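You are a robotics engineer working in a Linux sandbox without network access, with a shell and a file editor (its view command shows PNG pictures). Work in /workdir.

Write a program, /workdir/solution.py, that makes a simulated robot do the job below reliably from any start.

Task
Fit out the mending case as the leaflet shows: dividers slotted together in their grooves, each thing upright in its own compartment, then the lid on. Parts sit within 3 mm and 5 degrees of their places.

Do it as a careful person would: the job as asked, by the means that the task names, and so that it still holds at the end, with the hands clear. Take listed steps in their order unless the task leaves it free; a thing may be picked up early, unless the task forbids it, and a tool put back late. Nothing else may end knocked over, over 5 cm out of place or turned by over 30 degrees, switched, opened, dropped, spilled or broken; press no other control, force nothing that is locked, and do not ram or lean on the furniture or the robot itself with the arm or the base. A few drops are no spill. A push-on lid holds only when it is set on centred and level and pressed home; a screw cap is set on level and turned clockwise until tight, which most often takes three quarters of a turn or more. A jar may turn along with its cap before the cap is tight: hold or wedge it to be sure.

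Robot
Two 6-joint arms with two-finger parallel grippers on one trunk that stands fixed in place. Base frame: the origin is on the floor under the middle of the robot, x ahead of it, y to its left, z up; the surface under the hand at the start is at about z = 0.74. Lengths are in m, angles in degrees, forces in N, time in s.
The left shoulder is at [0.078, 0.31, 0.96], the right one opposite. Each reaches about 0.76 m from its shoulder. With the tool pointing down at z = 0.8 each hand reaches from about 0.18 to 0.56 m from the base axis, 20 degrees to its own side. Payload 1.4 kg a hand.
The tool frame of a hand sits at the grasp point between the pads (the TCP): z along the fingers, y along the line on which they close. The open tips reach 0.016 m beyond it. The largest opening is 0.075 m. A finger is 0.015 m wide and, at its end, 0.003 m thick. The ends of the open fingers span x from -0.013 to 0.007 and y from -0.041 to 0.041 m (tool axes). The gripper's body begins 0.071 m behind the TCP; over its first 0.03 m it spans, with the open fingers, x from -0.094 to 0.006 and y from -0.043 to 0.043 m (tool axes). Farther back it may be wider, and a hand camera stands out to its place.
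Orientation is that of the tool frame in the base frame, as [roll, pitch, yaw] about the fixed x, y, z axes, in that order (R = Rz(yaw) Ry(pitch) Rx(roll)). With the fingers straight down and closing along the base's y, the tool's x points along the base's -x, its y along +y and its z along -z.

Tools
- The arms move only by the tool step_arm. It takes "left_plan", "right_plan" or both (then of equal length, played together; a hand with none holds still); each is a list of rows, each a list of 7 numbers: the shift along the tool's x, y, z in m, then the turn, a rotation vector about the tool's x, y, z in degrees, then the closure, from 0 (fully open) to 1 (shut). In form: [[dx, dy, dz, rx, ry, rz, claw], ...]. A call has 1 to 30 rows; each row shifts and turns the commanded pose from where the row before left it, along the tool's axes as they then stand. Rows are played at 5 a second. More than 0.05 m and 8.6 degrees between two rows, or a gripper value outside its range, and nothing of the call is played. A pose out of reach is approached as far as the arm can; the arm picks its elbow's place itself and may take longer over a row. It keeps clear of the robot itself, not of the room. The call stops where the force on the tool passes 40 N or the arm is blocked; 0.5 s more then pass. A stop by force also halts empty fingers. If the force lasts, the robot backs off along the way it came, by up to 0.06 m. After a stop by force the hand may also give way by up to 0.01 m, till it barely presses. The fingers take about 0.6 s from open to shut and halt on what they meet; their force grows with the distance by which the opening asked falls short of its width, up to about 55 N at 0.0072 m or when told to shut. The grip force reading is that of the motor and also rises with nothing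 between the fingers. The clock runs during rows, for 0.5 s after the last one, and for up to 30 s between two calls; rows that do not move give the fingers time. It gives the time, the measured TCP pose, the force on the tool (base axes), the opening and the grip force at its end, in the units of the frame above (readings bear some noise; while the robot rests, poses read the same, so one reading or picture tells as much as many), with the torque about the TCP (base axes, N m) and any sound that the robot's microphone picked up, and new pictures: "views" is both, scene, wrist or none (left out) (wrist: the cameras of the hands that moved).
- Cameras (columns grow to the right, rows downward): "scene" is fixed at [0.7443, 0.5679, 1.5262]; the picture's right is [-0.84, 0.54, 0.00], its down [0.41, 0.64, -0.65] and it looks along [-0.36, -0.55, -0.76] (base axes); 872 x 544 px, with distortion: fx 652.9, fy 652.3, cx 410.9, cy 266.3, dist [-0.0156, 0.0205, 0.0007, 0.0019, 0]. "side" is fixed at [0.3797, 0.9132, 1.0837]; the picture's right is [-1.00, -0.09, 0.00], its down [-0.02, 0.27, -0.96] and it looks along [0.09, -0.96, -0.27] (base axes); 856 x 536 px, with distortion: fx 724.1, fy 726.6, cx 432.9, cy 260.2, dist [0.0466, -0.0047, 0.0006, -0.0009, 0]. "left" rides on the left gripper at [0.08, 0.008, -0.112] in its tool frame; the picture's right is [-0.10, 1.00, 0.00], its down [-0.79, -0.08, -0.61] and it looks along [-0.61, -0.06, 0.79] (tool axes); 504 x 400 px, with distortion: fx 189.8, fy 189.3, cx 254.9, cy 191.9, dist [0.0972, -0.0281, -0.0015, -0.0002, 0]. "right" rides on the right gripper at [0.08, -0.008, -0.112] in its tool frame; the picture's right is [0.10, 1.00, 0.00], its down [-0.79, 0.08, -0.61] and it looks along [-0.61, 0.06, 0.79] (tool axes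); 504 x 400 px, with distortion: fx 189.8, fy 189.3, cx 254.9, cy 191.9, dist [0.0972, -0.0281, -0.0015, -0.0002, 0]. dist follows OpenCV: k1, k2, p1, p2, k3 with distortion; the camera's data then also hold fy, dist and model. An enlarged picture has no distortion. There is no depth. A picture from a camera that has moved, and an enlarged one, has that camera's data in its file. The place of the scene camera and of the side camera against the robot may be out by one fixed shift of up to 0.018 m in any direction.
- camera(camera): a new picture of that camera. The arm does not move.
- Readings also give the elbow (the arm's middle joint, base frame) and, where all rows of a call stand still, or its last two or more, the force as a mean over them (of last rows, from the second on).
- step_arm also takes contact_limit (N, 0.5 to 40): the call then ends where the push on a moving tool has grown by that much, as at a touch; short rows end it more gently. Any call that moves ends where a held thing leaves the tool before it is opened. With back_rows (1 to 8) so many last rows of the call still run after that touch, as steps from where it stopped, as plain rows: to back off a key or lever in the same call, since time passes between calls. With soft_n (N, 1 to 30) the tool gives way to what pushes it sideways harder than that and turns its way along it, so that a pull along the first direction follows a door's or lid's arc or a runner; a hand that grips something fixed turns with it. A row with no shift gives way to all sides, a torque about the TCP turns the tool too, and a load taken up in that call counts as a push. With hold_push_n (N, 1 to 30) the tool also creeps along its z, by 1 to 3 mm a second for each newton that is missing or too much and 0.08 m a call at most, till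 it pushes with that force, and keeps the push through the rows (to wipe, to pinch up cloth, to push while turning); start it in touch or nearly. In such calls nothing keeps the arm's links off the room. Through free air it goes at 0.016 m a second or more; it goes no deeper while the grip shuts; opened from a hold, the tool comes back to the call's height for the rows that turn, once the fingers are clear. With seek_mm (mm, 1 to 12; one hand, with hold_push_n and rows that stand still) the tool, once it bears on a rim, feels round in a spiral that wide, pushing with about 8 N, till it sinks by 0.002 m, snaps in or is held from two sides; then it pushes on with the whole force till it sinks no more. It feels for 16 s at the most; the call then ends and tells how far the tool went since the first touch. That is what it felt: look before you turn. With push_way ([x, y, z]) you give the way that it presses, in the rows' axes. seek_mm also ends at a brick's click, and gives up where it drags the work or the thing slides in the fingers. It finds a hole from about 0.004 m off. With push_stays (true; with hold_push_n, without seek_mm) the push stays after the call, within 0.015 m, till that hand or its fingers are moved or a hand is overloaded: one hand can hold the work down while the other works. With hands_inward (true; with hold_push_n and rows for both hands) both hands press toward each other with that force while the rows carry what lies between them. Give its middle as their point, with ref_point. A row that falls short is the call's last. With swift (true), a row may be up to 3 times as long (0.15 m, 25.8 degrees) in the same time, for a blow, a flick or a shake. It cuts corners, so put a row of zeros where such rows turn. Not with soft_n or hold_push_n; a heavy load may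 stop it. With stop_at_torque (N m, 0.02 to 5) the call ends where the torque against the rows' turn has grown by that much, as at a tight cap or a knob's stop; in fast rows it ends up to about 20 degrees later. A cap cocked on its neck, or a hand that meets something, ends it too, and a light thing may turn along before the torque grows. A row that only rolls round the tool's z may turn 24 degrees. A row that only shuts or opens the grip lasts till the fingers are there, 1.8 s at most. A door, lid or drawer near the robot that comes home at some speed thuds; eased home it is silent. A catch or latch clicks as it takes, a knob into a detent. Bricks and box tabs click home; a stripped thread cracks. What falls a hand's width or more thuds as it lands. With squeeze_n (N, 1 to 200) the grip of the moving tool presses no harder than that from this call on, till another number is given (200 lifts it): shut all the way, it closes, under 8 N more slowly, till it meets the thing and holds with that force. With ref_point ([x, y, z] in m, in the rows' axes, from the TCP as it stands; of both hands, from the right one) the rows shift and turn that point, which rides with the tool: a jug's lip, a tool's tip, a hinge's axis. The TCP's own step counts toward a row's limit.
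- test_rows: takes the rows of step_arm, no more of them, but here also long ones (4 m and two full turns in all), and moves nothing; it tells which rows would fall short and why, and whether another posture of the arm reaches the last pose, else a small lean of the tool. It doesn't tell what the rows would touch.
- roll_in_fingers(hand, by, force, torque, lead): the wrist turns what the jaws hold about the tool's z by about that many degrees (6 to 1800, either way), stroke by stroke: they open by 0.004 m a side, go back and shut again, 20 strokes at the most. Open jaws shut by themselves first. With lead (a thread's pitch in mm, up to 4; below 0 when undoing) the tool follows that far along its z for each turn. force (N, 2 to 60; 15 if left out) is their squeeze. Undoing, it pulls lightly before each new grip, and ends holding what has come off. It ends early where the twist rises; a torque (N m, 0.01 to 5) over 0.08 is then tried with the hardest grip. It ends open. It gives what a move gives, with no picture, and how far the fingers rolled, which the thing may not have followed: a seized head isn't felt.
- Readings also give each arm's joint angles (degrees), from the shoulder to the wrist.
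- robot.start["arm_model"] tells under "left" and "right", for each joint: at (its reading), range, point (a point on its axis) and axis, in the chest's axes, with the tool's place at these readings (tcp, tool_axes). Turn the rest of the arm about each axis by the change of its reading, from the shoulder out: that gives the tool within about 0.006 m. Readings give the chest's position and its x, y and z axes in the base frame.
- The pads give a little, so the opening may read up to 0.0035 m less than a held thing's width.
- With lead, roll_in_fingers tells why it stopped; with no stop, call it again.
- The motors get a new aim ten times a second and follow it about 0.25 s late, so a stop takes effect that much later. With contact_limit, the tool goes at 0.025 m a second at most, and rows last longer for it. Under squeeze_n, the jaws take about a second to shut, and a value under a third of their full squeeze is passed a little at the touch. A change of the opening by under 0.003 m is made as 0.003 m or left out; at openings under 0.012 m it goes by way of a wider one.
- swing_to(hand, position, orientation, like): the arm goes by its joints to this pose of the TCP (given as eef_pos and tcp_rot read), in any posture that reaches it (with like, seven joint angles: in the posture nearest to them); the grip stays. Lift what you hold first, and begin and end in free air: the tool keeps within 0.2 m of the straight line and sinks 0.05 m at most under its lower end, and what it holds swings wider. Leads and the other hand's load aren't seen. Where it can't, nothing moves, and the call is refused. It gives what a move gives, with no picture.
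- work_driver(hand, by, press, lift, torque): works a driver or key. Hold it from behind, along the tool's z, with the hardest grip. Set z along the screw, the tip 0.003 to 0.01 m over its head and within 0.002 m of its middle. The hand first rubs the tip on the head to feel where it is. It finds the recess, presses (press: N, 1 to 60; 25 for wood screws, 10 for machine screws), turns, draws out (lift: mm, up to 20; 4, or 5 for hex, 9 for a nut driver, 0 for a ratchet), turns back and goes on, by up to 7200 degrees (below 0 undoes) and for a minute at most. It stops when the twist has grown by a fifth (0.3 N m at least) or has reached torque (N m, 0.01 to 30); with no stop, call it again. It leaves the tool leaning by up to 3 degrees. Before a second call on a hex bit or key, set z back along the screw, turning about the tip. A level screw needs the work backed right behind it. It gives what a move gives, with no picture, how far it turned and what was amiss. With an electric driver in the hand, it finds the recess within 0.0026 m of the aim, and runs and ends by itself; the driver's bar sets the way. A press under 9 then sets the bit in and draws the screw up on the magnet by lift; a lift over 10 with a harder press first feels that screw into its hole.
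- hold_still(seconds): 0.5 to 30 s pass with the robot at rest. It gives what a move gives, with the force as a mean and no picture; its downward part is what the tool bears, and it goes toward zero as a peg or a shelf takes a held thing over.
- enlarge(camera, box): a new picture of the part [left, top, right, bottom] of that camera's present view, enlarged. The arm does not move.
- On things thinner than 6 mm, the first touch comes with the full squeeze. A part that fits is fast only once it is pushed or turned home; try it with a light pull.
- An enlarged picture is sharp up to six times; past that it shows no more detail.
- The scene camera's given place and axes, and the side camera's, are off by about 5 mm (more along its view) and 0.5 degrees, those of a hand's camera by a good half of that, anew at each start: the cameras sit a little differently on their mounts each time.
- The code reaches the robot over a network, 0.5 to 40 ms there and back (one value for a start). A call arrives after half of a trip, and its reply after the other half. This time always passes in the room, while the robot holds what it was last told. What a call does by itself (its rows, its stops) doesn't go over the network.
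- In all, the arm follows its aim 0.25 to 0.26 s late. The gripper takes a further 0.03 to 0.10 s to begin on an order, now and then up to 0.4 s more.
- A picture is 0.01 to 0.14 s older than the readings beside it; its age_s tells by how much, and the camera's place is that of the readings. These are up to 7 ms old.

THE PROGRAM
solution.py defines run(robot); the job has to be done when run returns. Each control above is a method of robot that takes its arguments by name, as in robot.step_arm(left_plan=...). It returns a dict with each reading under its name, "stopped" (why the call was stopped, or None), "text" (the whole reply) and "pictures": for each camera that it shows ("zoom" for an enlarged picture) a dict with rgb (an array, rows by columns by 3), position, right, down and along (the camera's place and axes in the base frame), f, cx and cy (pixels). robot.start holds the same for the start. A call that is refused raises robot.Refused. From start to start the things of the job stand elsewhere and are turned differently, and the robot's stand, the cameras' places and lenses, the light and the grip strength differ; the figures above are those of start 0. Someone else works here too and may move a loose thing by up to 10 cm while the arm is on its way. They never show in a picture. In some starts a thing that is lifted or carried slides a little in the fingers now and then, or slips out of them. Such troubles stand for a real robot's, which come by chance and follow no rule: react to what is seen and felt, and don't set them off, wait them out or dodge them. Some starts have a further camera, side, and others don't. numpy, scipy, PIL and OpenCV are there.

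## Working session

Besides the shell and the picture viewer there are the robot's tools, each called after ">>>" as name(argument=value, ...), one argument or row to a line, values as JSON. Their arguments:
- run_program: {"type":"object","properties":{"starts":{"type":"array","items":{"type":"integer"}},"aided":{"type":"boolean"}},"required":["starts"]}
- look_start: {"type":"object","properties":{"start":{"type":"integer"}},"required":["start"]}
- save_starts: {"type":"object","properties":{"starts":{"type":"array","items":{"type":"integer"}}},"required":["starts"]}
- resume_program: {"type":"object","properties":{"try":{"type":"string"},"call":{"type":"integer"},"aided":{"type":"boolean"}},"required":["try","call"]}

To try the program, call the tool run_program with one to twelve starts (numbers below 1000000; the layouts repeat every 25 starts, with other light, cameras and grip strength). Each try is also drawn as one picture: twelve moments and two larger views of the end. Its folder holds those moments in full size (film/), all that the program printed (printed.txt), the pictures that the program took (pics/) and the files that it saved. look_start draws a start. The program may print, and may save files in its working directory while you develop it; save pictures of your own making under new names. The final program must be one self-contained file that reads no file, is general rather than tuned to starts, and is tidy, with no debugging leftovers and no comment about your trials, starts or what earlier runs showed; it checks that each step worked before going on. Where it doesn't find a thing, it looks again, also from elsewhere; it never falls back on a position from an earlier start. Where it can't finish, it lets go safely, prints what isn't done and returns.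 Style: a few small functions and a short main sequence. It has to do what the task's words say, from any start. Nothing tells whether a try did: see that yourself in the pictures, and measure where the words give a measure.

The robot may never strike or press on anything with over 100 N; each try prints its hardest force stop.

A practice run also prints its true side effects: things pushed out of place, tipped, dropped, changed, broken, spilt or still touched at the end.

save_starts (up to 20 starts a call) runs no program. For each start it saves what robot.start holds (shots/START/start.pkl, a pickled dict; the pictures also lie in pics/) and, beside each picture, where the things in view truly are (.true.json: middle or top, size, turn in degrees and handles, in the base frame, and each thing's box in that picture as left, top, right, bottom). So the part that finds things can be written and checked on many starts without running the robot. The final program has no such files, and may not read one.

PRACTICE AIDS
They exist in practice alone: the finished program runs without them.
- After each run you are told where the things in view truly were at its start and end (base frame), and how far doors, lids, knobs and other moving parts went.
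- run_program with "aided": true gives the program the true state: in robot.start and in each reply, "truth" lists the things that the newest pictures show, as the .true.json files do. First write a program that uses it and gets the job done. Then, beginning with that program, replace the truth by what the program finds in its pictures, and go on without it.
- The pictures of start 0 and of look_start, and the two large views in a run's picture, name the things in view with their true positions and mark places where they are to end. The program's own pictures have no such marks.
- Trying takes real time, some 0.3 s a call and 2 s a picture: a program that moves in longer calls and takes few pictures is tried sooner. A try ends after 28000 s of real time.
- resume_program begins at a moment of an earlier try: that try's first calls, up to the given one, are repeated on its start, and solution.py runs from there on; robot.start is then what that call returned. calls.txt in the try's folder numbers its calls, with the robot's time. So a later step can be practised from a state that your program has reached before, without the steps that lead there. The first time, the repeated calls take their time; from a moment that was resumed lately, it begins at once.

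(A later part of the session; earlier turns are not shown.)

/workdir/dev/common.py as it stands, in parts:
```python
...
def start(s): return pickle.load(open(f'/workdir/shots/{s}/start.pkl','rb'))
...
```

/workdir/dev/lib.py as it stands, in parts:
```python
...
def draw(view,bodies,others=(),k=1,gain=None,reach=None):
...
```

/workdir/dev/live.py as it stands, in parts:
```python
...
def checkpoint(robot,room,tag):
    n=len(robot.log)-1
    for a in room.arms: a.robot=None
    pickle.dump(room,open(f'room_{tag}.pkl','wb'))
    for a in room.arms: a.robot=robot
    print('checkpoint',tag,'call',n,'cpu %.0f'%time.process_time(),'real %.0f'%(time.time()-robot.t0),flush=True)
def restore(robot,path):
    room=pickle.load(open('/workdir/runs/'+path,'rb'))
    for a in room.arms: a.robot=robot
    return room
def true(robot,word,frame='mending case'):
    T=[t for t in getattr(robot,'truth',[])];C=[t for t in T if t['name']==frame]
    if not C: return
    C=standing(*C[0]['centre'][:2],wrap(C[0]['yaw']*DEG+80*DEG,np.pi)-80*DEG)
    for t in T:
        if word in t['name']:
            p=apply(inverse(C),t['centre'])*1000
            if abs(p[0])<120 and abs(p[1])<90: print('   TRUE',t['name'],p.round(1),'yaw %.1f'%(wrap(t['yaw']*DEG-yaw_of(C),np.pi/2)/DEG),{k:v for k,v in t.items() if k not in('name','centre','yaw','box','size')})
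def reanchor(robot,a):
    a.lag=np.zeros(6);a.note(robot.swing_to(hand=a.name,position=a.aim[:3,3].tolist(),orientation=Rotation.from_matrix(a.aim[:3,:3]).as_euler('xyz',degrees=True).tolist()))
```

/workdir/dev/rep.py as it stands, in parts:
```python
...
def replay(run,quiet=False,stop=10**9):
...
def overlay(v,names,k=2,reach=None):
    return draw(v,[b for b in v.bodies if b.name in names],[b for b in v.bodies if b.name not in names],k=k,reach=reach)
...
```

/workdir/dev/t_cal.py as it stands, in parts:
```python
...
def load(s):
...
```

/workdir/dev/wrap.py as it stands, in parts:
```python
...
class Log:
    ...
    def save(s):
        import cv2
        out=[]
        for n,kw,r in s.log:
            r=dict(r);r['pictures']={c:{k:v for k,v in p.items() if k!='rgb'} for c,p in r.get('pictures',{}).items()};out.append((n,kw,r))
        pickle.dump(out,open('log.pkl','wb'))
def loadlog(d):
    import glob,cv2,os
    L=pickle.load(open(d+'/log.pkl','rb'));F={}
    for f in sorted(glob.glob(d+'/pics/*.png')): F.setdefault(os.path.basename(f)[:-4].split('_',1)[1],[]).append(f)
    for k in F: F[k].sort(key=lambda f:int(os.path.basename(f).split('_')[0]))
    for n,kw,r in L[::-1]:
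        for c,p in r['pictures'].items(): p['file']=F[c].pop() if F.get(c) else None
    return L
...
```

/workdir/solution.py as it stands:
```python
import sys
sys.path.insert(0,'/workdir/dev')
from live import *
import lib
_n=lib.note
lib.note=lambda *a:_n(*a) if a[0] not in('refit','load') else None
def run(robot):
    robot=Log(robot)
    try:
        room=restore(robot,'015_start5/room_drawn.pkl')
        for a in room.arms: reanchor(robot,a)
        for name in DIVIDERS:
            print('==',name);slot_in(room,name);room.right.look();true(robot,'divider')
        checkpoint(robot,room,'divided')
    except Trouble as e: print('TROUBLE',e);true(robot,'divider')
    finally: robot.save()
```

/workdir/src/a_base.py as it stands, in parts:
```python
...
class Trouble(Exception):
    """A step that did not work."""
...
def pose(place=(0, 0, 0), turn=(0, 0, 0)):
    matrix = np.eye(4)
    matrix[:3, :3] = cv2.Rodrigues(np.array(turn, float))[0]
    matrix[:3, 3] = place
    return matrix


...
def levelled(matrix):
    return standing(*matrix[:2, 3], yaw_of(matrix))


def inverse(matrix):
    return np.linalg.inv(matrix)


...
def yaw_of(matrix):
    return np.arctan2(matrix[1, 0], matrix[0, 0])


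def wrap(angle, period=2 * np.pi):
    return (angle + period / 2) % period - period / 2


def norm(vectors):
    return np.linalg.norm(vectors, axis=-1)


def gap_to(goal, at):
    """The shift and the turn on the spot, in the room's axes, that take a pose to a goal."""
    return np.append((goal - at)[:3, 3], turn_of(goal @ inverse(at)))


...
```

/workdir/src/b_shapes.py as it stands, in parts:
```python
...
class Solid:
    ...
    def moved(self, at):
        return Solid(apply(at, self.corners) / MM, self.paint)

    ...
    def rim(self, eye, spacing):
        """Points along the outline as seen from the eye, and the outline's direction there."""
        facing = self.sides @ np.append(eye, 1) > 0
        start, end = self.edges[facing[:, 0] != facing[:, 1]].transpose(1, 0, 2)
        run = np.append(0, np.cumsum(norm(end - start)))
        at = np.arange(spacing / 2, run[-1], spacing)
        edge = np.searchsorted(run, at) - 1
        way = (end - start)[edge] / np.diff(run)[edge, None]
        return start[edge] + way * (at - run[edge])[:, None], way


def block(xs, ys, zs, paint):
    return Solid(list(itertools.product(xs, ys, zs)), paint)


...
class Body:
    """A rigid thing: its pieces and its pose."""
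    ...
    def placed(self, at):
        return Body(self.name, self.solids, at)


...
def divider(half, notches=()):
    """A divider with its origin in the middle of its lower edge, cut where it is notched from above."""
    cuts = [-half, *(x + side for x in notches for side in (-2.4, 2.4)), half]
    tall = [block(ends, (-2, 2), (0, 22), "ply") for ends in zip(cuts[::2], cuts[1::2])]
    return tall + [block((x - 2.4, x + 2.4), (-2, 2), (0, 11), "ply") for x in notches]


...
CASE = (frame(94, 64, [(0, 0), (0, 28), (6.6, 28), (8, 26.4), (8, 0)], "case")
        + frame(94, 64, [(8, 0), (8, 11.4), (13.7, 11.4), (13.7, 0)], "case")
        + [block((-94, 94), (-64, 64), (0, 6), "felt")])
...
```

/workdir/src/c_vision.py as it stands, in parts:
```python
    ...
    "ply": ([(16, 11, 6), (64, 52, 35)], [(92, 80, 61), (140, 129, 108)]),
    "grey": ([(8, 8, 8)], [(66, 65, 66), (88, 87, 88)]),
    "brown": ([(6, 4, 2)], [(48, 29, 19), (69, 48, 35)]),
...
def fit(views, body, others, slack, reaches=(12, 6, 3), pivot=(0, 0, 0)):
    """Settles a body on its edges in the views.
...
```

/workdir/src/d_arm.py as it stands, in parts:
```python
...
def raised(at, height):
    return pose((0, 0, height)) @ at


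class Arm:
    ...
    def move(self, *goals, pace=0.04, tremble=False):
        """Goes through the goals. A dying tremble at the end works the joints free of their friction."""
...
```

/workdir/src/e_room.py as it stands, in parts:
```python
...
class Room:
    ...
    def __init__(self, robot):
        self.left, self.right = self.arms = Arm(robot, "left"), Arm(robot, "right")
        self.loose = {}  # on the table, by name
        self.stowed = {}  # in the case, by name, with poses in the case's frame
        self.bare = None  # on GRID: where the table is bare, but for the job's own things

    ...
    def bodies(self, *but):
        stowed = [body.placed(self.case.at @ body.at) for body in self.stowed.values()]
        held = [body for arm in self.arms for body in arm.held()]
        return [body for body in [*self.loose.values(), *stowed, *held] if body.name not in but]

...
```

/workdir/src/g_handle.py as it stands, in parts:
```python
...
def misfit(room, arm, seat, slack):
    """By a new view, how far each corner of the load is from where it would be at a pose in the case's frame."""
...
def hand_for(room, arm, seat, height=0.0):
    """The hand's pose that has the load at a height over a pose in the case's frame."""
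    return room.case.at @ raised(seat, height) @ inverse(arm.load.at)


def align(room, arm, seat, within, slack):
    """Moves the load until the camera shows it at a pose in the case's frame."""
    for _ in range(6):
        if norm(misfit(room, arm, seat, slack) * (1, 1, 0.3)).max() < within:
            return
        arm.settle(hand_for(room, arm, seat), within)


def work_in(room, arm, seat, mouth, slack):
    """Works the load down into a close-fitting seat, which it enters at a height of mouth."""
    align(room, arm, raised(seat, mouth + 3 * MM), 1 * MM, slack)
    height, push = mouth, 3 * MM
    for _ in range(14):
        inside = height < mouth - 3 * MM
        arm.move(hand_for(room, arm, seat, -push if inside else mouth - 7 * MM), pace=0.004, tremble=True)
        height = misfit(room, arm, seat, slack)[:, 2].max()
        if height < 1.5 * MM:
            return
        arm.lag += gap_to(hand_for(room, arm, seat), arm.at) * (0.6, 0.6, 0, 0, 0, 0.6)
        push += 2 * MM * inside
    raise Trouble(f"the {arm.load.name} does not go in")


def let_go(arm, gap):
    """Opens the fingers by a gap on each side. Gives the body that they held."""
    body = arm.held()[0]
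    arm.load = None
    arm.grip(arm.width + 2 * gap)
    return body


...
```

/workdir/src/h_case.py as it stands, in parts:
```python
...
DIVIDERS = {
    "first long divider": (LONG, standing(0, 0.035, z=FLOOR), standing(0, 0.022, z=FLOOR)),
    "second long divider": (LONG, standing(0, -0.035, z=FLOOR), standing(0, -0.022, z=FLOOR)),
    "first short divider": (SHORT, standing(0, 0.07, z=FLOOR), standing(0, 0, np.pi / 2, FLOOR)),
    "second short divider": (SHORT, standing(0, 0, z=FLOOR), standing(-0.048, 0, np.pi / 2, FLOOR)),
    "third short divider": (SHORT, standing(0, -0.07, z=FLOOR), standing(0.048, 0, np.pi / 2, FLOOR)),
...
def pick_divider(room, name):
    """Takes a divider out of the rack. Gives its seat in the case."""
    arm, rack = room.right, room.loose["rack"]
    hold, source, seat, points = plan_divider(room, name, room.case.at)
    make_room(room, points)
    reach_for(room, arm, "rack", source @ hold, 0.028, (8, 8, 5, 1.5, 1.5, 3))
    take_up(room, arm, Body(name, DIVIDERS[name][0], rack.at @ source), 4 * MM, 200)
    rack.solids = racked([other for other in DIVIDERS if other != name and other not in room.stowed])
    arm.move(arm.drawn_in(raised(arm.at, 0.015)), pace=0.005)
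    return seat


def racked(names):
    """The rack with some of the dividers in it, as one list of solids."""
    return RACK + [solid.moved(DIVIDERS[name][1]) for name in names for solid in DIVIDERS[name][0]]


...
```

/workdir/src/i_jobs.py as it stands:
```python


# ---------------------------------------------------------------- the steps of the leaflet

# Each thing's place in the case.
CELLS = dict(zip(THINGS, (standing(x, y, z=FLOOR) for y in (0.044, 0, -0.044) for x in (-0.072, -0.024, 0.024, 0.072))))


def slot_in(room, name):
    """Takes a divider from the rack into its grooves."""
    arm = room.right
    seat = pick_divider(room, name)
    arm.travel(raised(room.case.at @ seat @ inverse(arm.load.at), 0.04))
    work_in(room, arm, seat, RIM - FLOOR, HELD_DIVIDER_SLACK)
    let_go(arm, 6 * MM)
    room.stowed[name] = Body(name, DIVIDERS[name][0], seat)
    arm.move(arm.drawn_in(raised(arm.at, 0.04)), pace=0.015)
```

View /workdir/view/m.png

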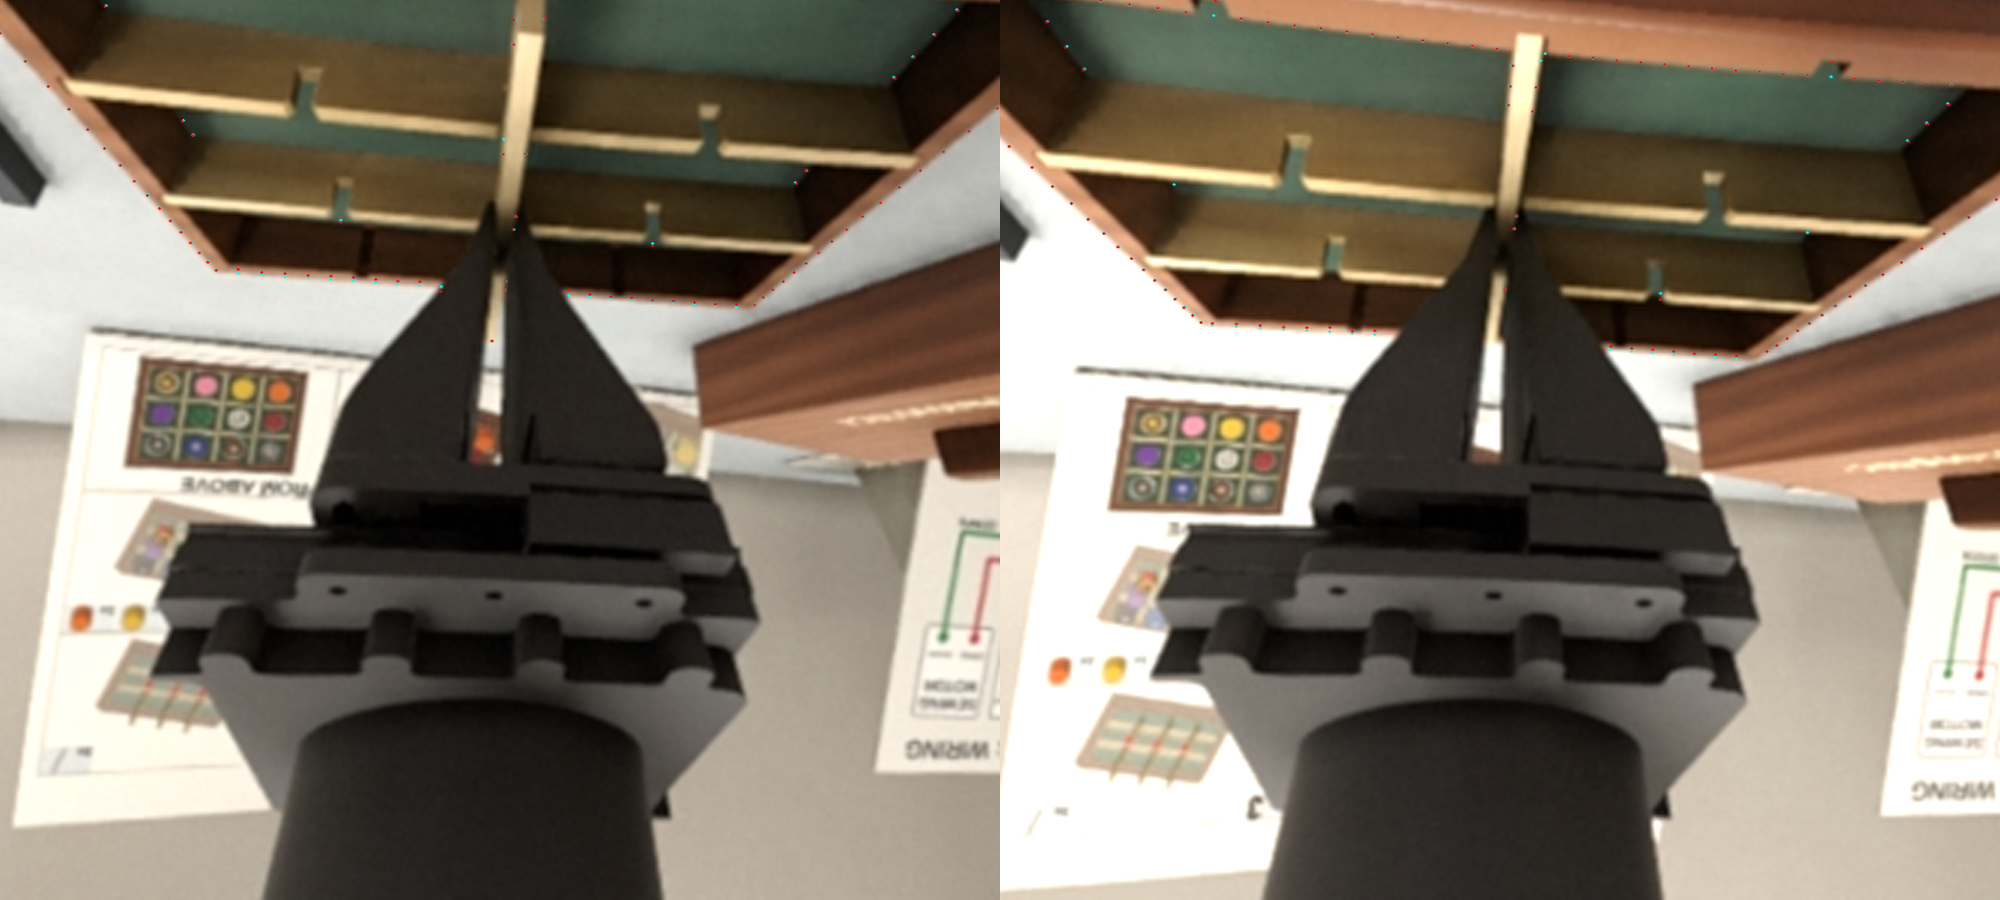

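```bash
cd /workdir; python3 - <<'EOF'
p='/workdir/src/b_shapes.py';s=open(p).read()
old=s[s.index("        run = np.append(0"):s.index("def block(")]
new='''        length = norm(end - start)
        counts = np.ceil(length / spacing - 0.1).astype(int)
        edge = np.repeat(np.arange(len(counts)), counts)
        share = (np.arange(len(edge)) + 0.5 - (np.cumsum(counts) - counts)[edge]) / counts[edge]
        return start[edge] + (end - start)[edge] * share[:, None], ((end - start) / length[:, None])[edge]


'''
s=s.replace(old,new)
s=s.replace('''    tall = [block(ends, (-2, 2), (0, 22), "ply") for ends in zip(cuts[::2], cuts[1::2])]
''','''    tall = [block(ends, (-2, 2), heights, paint) for ends in zip(cuts[::2], cuts[1::2])
            for heights, paint in (((0, 21.9), "ply"), ((21.9, 22), "lit ply"))]
''')
open(p,'w').write(s)
p='/workdir/src/c_vision.py';s=open(p).read()
s=s.replace('''    "grey": (''','''    "lit ply": ([(72, 60, 42)], [(92, 80, 61), (140, 129, 108)]),
    "grey": (''')
open(p,'w').write(s)
EOF
cat > /tmp/t1.py <<'EOF'
from rep import *
import lib
S=replay('021',True)
for v in S:
    if not getattr(v,'load',None): continue
    B={b.name:b for b in v.bodies};L=B[v.load[0]];C=B['case']
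    st=[n for n in DIVIDERS if n in B and n!=L.name]
    out=[]
    for merged in (0,1):
        case=Body('case',CASE+([s.moved(DIVIDERS[n][2]) for n in st for s in DIVIDERS[n][0]] if merged else []),levelled(C.at))
        oth=[b for b in v.bodies if b.name!='case' and not(merged and b.name in st)]
        c,f=fit([v],case,oth,CASE_SLACK,(14,7,3,2))
        l,g=fit([v],L,[c]+[b for b in oth if b is not L],HELD_DIVIDER_SLACK,(8,4,2),pivot=(0,0,.015))
        E=inverse(DIVIDERS[L.name][2])@inverse(c.at)@l.at
        out.append('%s p%5.1f y%5.1f f %.2f %.2f'%((E[:3,3]/MM).round(1),np.arcsin(E[2,0])/DEG,wrap(yaw_of(E),np.pi)/DEG,f,g))
    print(L.name[:12],*out,sep=' | ')
EOF
dev/py /tmp/t1.py | grep '|'
```

```text
first long d | [ 5.4  0.  42. ] p -0.2 y -0.9 f 0.94 0.88 | [ 5.4  0.  42. ] p -0.2 y -0.9 f 0.94 0.88
first long d | [-2.4 -1.3 24.6] p  0.7 y -0.1 f 0.94 0.91 | [-2.4 -1.3 24.6] p  0.7 y -0.1 f 0.94 0.91
first long d | [-1.1  2.  29.6] p  0.8 y -0.1 f 0.95 0.91 | [-1.1  2.  29.6] p  0.8 y -0.1 f 0.95 0.91
first long d | [-1.5  1.7 27.9] p  0.6 y  0.1 f 0.95 0.90 | [-1.5  1.7 27.9] p  0.6 y  0.1 f 0.95 0.90
first long d | [-1.4  2.3 27.6] p  0.3 y  0.0 f 0.94 0.90 | [-1.4  2.3 27.6] p  0.3 y  0.0 f 0.94 0.90
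first long d | [ 0.3  0.4 24.6] p -0.3 y -0.2 f 0.95 0.88 | [ 0.3  0.4 24.6] p -0.3 y -0.2 f 0.95 0.88
first long d | [-0.7  1.  21.4] p  0.8 y  0.1 f 0.97 0.89 | [-0.7  1.  21.4] p  0.8 y  0.1 f 0.97 0.89
first long d | [-1.6 -0.3 14.9] p  0.1 y -0.1 f 0.96 0.86 | [-1.6 -0.3 14.9] p  0.1 y -0.1 f 0.96 0.86
first long d | [-1.2  0.   0.1] p  0.6 y -0.1 f 0.95 0.71 | [-1.2  0.   0.1] p  0.6 y -0.1 f 0.95 0.71
```

```bash
cd /workdir; cat >> /tmp/t1.py <<'EOF'
    if abs(E[2,3])<.001: break
v.bodies=[c,l]
a=overlay(v,['case',L.name],3,2)
tl=l.placed(c.at@DIVIDERS[L.name][2]);v.bodies=[c,tl];b=overlay(v,[L.name],3)
cv2.imwrite('view/m.png',np.hstack([a[:900,250:1250],b[:900,250:1250]]))
EOF
dev/py /tmp/t1.py | tail -1
```

```text
first long d | [-1.2  0.   0.1] p  0.6 y -0.1 f 0.95 0.71 | [-1.2  0.   0.1] p  0.6 y -0.1 f 0.95 0.71
```

View /workdir/view/m.png

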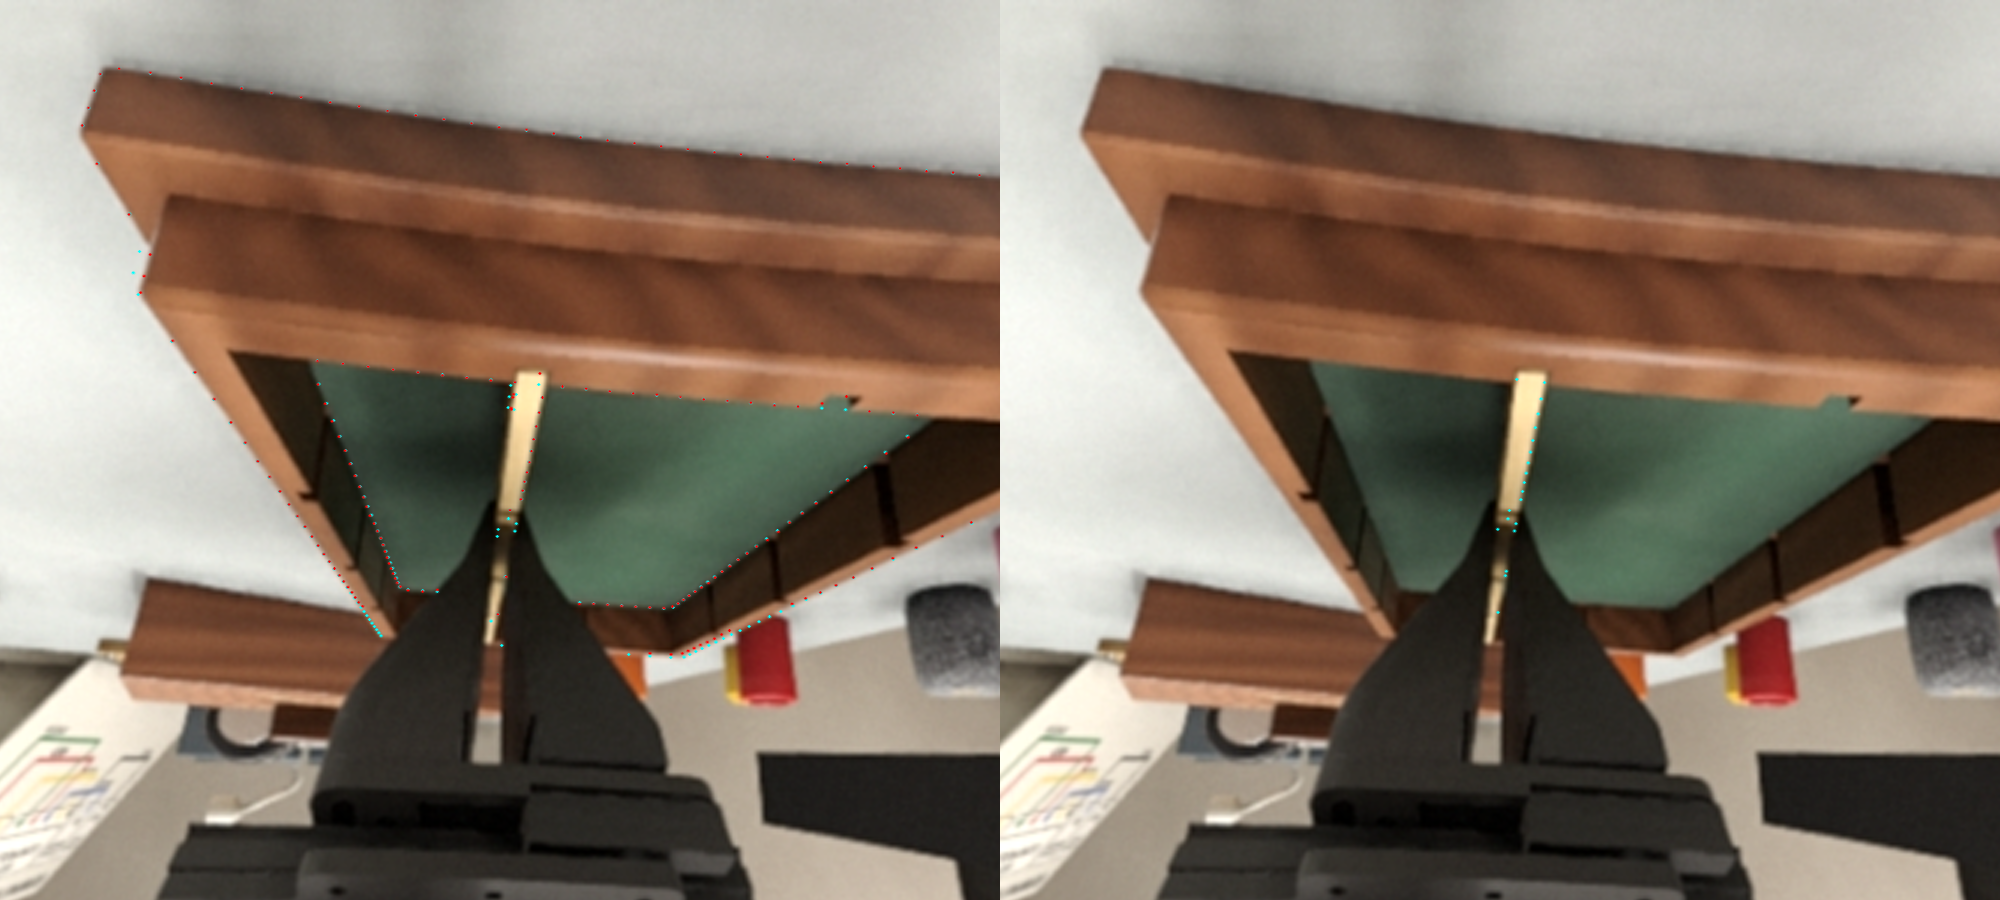

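```bash
cd /workdir; python3 - <<'EOF'
p='/workdir/src/g_handle.py';s=open(p).read()
old=s[s.index('def work_in('):s.index('def let_go')]
new='''def find_mouth(room, arm, seat, mouth, slack):
    """Pecks with the load at a close-fitting seat until it is in the seat's mouth, so high over the seat."""
    for shift in np.array([0, 0, 1, -1, 2, -2, 0, 3, -3]) * MM:
        aim = seat @ pose((shift, 0, 0))
        align(room, arm, raised(aim, mouth + 3 * MM), 1 * MM, slack)
        for _ in range(2):
            arm.move(hand_for(room, arm, aim, mouth - 7 * MM), pace=0.004, tremble=True)
            if misfit(room, arm, seat, slack)[:, 2].max() < mouth - 3 * MM:
                return
            arm.lag += gap_to(hand_for(room, arm, aim), arm.at) * (1, 1, 0, 0, 0, 0.6)
        arm.lag[:] = 0
        arm.move(hand_for(room, arm, aim, mouth + 3 * MM), pace=0.006, tremble=True)
    raise Trouble(f"the {arm.load.name} does not go in")


def work_in(room, arm, seat, mouth, slack):
    """Works the load into a close-fitting seat and down to its bottom."""
    find_mouth(room, arm, seat, mouth, slack)
    for push in np.array([4, 7, 11, 16, 22]) * MM:
        arm.lag += gap_to(hand_for(room, arm, seat), arm.at) * (0.3, 0.3, 0, 0, 0, 0.3)
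        arm.move(hand_for(room, arm, seat, -push), pace=0.004, tremble=True)
        heights = misfit(room, arm, seat, slack)[:, 2]
        if heights.mean() < 1.2 * MM and heights.max() < 2.2 * MM:
            return
    raise Trouble(f"the {arm.load.name} does not go home")


'''
s=s.replace(old,new);open(p,'w').write(s)
p='/workdir/src/i_jobs.py';s=open(p).read()
s=s.replace('''    room.stowed[name] = Body(name, DIVIDERS[name][0], seat)
''','''    room.case.solids = room.case.solids + [solid.moved(seat) for solid in DIVIDERS[name][0]]
    room.slotted.append(name)
''');open(p,'w').write(s)
p='/workdir/src/h_case.py';s=open(p).read()
s=s.replace("other not in room.stowed]","other not in room.slotted]");open(p,'w').write(s)
p='/workdir/src/e_room.py';s=open(p).read()
s=s.replace('''        self.bare = None''','''        self.slotted = []  # the names of the dividers that have become part of the case
        self.bare = None''');open(p,'w').write(s)
EOF
cat >> dev/live.py <<'EOF'
LOOKS=[]
def record(quiet=('refit','load')):
    """Keeps for each look the view (less its picture) and the bodies as fitted after it."""
    import copy
    old=lib.Arm.look
    def look(a):
        v=old(a);w=copy.copy(v);w.rgb=None;w.call=len(a.robot.log)-1;w.truth=getattr(a.robot,'truth',None);w.arm=a.name;w.bodies=[];w.load=[];LOOKS.append(w);return v
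    lib.Arm.look=look
    def hooked(f):
        def hook(room,*a,**k):
            try: return f(room,*a,**k)
            finally:
                if LOOKS: LOOKS[-1].bodies=[b.placed(b.at.copy()) for b in room.bodies()];LOOKS[-1].load=[x.load.name for x in room.arms if x.load]
        return hook
    for n in('refit','refit_load'): setattr(lib,n,hooked(getattr(lib,n)))
    n0=lib.note;F=open('notes.txt','w')
    def note(*a):
        o=sys.stdout;sys.stdout=F;n0('[%d]'%(len(LOOKS)-1),*a);sys.stdout=o
        if a[0] not in quiet: n0(*a)
    lib.note=note
def finish(robot):
    robot.save();pickle.dump(LOOKS,open('looks.pkl','wb'));print('calls',len(robot.log),'looks',len(LOOKS),'cpu %.0f'%time.process_time(),'real %.0f'%(time.time()-robot.t0))
def looks(run):
    from wrap import loadlog
    d=glob.glob(f'/workdir/runs/{run}*')[0];L=loadlog(d);S=pickle.load(open(d+'/looks.pkl','rb'))
    for v in S: v.rgb=cv2.imread(L[v.call][2]['pictures'][v.arm]['file'])[:,:,::-1].astype(np.float32)
    return S
def overlay(v,names=None,k=2,reach=None):
    names=names or [b.name for b in v.bodies]
    return draw(v,[b for b in v.bodies if b.name in names],[b for b in v.bodies if b.name not in names],k=k,reach=reach)
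EOF
cat > solution.py <<'EOF'
import sys
sys.path.insert(0,'/workdir/dev')
from live import *
def run(robot):
    robot=Log(robot);record()
    try:
        room=restore(robot,'015_start5/room_drawn.pkl');room.slotted=[];room.loose['rack'].solids=racked(DIVIDERS)
        for a in room.arms: reanchor(robot,a)
        for i,name in enumerate(DIVIDERS):
            print('==',name);slot_in(room,name);checkpoint(robot,room,f'div{i}')
        room.right.look();true(robot,'divider')
    except Trouble as e: print('TROUBLE',e);true(robot,'divider')
    finally: finish(robot)
EOF
```

```text
(no output)
```

>>> resume_program(
  try="015_start5",
  call=89,
  aided=true,
)

```text
start 5: the program ran to its end; ended at 970 s after 290 calls; force stops 0; side effects: mc short2 is still touched; picture: runs/022_start5/film.png
truly, at the start (base frame, m): mending case middle [0.574, 0.069, 0.754], turned -81.0 degrees; long divider middle [0.525, -0.12, 0.757], turned 178.0 degrees; long divider middle [0.523, -0.19, 0.757], turned 178.0 degrees; short divider middle [0.527, -0.085, 0.757], turned 178.0 degrees; short divider middle [0.524, -0.155, 0.757], turned 178.0 degrees; short divider middle [0.522, -0.225, 0.757], turned 178.0 degrees; grey darning wool middle [0.4, 0.139, 0.761], turned -26.0 degrees; brown darning wool middle [0.397, 0.321, 0.761], turned 147.0 degrees; blue darning wool middle [0.381, -0.198, 0.761], turned -95.0 degrees; black darning wool middle [0.345, -0.127, 0.761], turned 42.0 degrees; red button tube middle [0.338, 0.173, 0.762], turned 1.0 degrees; white button tube middle [0.334, 0.371, 0.762], turned 14.0 degrees; green button tube middle [0.607, -0.297, 0.762], turned 166.0 degrees; purple needle case middle [0.318, -0.029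, 0.763], turned 86.0 degrees; orange pin pot middle [0.382, 0.251, 0.758], turned -36.0 degrees; yellow beeswax block middle [0.304, 0.233, 0.757], turned -147.0 degrees
truly, at the end (base frame, m): mending case middle [0.48, 0.071, 0.754], turned -81.0 degrees; long divider middle [0.502, 0.075, 0.757], turned -81.0 degrees; long divider middle [0.458, 0.068, 0.757], turned -81.0 degrees; short divider middle [0.48, 0.072, 0.757], turned -171.0 degrees; short divider middle [0.524, -0.158, 0.757], turned 178.0 degrees; short divider middle [0.522, -0.228, 0.757], turned 178.0 degrees; grey darning wool middle [0.306, 0.101, 0.761], turned -40.0 degrees; brown darning wool middle [0.397, 0.321, 0.761], turned 147.0 degrees; blue darning wool middle [0.381, -0.198, 0.761], turned -95.0 degrees; red button tube middle [0.338, 0.173, 0.762], turned 1.0 degrees; white button tube middle [0.334, 0.371, 0.762], turned 14.0 degrees; green button tube middle [0.607, -0.297, 0.762], turned 166.0 degrees; purple needle case middle [0.318, -0.029, 0.763], turned 86.0 degrees; orange pin pot middle [0.382, 0.251, 0.758], turned -36.0 degrees; yellow beeswax block middle [0.304, 0.233, 0.757], turned -147.0 degrees; pink chalk shaker middle [0.339, 0.039, 0.76], turned -171.0 degrees
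5  5.9 21.4] [-0.8  5.8 20.7] [-0.2  6.  22.1]
miss [ 0.4 -0.  20.9] [ 0.2 -0.2 19.1] [ 0.5  0.4 22.6]
miss [-1.5  1.  -1.5] [-1.7  0.9 -1.9] [-1.4  1.  -1. ]
miss [ 0.129 -0.674 -0.901] [-0.  -0.8 -1.3] [ 0.289 -0.635 -0.492]
miss [-0.4  1.3 21.1] [-0.5  1.2 19.8] [-0.3  1.7 22.5]
miss [-0.3  0.8 21.2] [-0.6  0.6 19.6] [ 0.1  1.2 22.8]
miss [ 0.2 -3.9 -1.1] [ 0.1 -4.1 -1.8] [ 0.4 -3.9 -0.4]
miss [-0.6 -1.4 -1.3] [-0.8 -1.5 -1.7] [-0.4 -1.3 -0.9]
miss [-0.   1.3 -0.5] [-0.1  1.  -1.7] [0.1 1.4 0.7]
miss [-1.1  0.5  3.1] [-1.2  0.5  2.9] [-1.   0.5  3.3]
miss [0.012 0.191 0.419] [-0.136  0.087 -0.683] [0.1 0.5 1.5]
miss [-0.4  4.7 21.6] [-0.5  4.6 20.5] [-0.4  5.  22.8]
miss [-0.3  3.6 21.3] [-0.4  3.4 19.7] [-0.3  4.  22.8]
miss [-0.7  2.1 -0.7] [-0.8  2.  -1.1] [-0.5  2.1 -0.3]
miss [-0.4 -1.2  0.9] [-0.6 -1.3  0.8] [-0.2 -1.2  1.1]
miss [-0.473  0.295  0.383] [-0.692  0.225  0.126] [-0.229  0.323  0.64 ]
miss [-0.2  0.1 20.5] [-0.3 -0.1 18.6] [-0.1  0.6 22.3]
miss [-0.4  0.2 21.2] [-0.5  0.  19.3] [-0.3  0.7 23.1]
miss [-0.1 -2.8 -2.1] [-0.2 -2.9 -2.6] [-0.  -2.8 -1.6]
miss [-0.2  2.5  1. ] [-0.4  2.3  0.1] [0.1 2.6 1.9]
miss [-0.3 -2.1  0.3] [-0.7 -2.2 -0.8] [ 0.  -1.8  1.3]
miss [-0.19   0.468  0.463] [-0.201  0.467  0.458] [-0.183  0.469  0.467]
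miss [-0.5  3.1 21.5] [-0.6  3.  20.6] [-0.3  3.3 22.5]
miss [-0.5  1.6 21.3] [-0.6  1.4 19.4] [-0.4  2.1 23.1]
miss [-1.3 -4.6 -1.5] [-1.6 -4.9 -2.5] [-0.9 -4.5 -0.5]
miss [-0.9  2.8  0.9] [-1.2  2.7  0.3] [-0.5  2.9  1.5]
miss [-0.033 -0.786 -0.483] [-0.055 -0.805 -0.693] [-0.011 -0.734 -0.273]
miss [-0.5  6.5 21.8] [-0.6  6.4 20.6] [-0.5  6.8 23.1]
miss [-0.4  5.  21.6] [-0.8  4.9 20. ] [-0.1  5.4 23.2]
miss [-0.1  4.9 -2.1] [-0.2  4.9 -2.3] [ 0.1  5.  -1.9]
miss [-0.022 -0.054  0.508] [-0.051 -0.127  0.21 ] [ 0.037 -0.029  0.807]
miss [ 0.5 -3.5 14.7] [ 0.2 -3.5 14.6] [ 0.7 -3.5 14.8]
miss [-0.1 -3.2  4.4] [-0.4 -3.5  3.1] [ 0.1 -3.   5.7]
miss [-0.3 -3.3  3.9] [-0.5 -3.7  2.4] [-0.1 -3.2  5.5]
miss [-0.3 -3.9  3.1] [-0.6 -4.2  1.9] [ 0.  -3.7  4.4]
miss [-0.3 -3.9  2.7] [-0.5 -4.4  0.9] [-0.  -3.7  4.5]
miss [-0.3 -4.   2.7] [-0.6 -4.5  0.8] [ 0.  -3.8  4.6]
TROUBLE the first short divider does not go home
   TRUE long divider [-0.5 22.4 17. ] yaw 0.0 {'tilt': 0, 'foot_top_z': [0.746, 0.768]}
   TRUE long divider [ -0.5 -22.2  17. ] yaw 0.0 {'tilt': 0, 'foot_top_z': [0.746, 0.768]}
   TRUE short divider [-1.   0.2 17. ] yaw 0.0 {'tilt': 1, 'foot_top_z': [0.746, 0.768]}
calls 291 looks 123 cpu 36 real 740
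```

```bash
cd /workdir; head -c 3000 runs/022_start5/printed.txt
```

```text
== first long divider
grip first long divider 3.20
miss [ 6.6 -1.  14.7] [ 6.3 -2.3 12.2] [ 7.   0.3 17.3]
miss [-0.446  0.079 -0.617] [-0.495 -0.051 -0.944] [-0.414  0.204 -0.29 ]
miss [-3.2  3.2 20.8] [-3.4  3.  19.4] [-3.1  3.4 22.1]
miss [-2.2 -1.5 19.9] [-2.5 -2.1 18.3] [-2.1 -0.8 21.6]
miss [ 0.5 -0.2 -1.2] [ 0.5 -0.3 -1.4] [ 0.532 -0.149 -0.923]
miss [-0.3  1.9 21.7] [-0.3  1.6 21.7] [-0.3  2.3 21.7]
miss [-0.3  1.3 21.6] [-0.4  1.1 21.5] [-0.3  1.5 21.7]
miss [ 0.994 -0.666  0.33 ] [ 0.991 -0.771  0.314] [ 0.996 -0.576  0.346]
miss [-0.289 -0.675  0.337] [-0.3 -1.  -0.1] [-0.218 -0.349  0.796]
miss [-0.2 -0.9 -2. ] [-0.3 -1.2 -2.5] [-0.2 -0.5 -1.5]
miss [0.083 0.066 0.411] [ 0.055 -0.054  0.126] [0.124 0.197 0.697]
miss [-4.2  2.2 20.1] [-4.4  2.1 18.7] [-4.1  2.4 21.5]
miss [-2.8 -0.9 19.5] [-3.1 -1.4 17.7] [-2.6 -0.4 21.4]
miss [-1.8 -1.2 -2.2] [-1.8 -1.5 -2.2] [-1.8 -1.  -2.2]
miss [-0.8 -0.2  1.5] [-0.8 -0.2  1.5] [-0.8 -0.1  1.6]
miss [ 0.5  1.9 21.3] [ 0.5  1.6 20.9] [ 0.6  2.1 21.8]
miss [ 1.4  0.9 21.3] [ 1.3  0.7 20.9] [ 1.4  1.2 21.7]
miss [ 3.8 -0.   0.1] [ 3.8 -0.3 -0.1] [3.9 0.2 0.3]
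miss [ 0.   0.3 -1.1] [-0.   0.3 -1.5] [ 0.069  0.336 -0.615]
miss [-5.1  0.8 19.6] [-5.4  0.5 17.5] [-4.8  1.1 21.6]
miss [-4.2 -0.4 19.4] [-4.6 -1.1 17.1] [-4.   0.4 21.7]
miss [-4.4  0.2  1.3] [-4.5  0.2  1.1] [-4.4  0.2  1.5]
miss [0.4 0.2 2.1] [ 0.4 -0.   1.9] [0.5 0.5 2.2]
miss [ 2.8  1.6 21.1] [ 2.8  0.9 21.1] [ 2.8  2.2 21.1]
miss [ 2.1  1.7 21. ] [ 2.1  1.4 20.9] [ 2.2  2.  21.1]
miss [ 1.5 -1.2 -1.5] [ 1.5 -1.4 -1.5] [ 1.5 -1.1 -1.4]
miss [ 0.24   0.644 -0.921] [ 0.2  0.5 -1. ] [ 0.257  0.757 -0.815]
miss [-1.2 -0.4 16.6] [-1.2 -0.5 16.4] [-1.2 -0.3 16.8]
miss [-0.97  -0.133 -0.684] [-1.1 -0.2 -1.3] [-0.909 -0.034 -0.035]
checkpoint div0 call 74 cpu 9 real 169
== second long divider
grip second long divider 3.00
miss [ 2.1  2.  17.7] [ 2.  1. 17.] [ 2.2  3.  18.3]
miss [-0.5 -1.3  0.3] [-0.6 -1.4 -0. ] [-0.5 -1.3  0.6]
miss [-0.096  0.687  0.589] [-0.221  0.636 -0.275] [-0.   0.7  1.5]
miss [-3.2  3.7 21. ] [-3.4  3.5 19.2] [-3.   3.8 22.8]
miss [-2.3 -0.3 20.2] [-2.6 -0.8 18.2] [-2.   0.4 22.3]
miss [-0.1 -1.1 -0.8] [-0.1 -1.2 -0.9] [-0.1 -1.  -0.8]
miss [ 0.296  0.464 -0.064] [ 0.253  0.406 -0.373] [0.325 0.535 0.246]
miss [-2.7  2.6 21.3] [-2.9  2.2 20. ] [-2.6  3.1 22.7]
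miss [-2.7  0.3 19.9] [-3.1 -0.  17.3] [-2.4  0.7 22.6]
miss [ 2.8 -0.7 -0.7] [ 2.8 -1.2 -0.8] [ 2.8 -0.2 -0.6]
miss [-0.311 -0.646  0.574] [-0.323 -0.699  0.494] [-0.303 -0.594  0.655]
miss [-3.8  3.2 21. ] [-4.1  3.1 18.9] [-3.6  3.4 23. ]
miss [-2.9  0.1 20.9] [-3.2 -0.2 18.8] [-2.7  0.5 22.9]
miss [-2.1 -1.5 -1.5] [-2.2 -1.6 -1.6] [-2.1 -1.4 -1.4]
miss [-1.1 -0.2 -0. ] [-1.1 -0.3 -0.2] [-1.1 -0.   0.1]
miss [1.1 0.2 0.6] [1.  0.1 0.1] [1.1 0.3 1.1]
miss [1.2 0.1 0.4] [ 1.1 -0.2  0.3] [1.2 0.3 0.4]
miss [-1.2  0.6 -0.5] [-1.3  0.6 -0.5] [-1.2  0.7 -0.4]
miss [-0.648 -0.765 -0.528] [-0.674 -0.941 -0.696] [-0.629 -0.596 -0.361]
miss [-1.6  2.7 22. ] [-1.8  2.5 20.4
```

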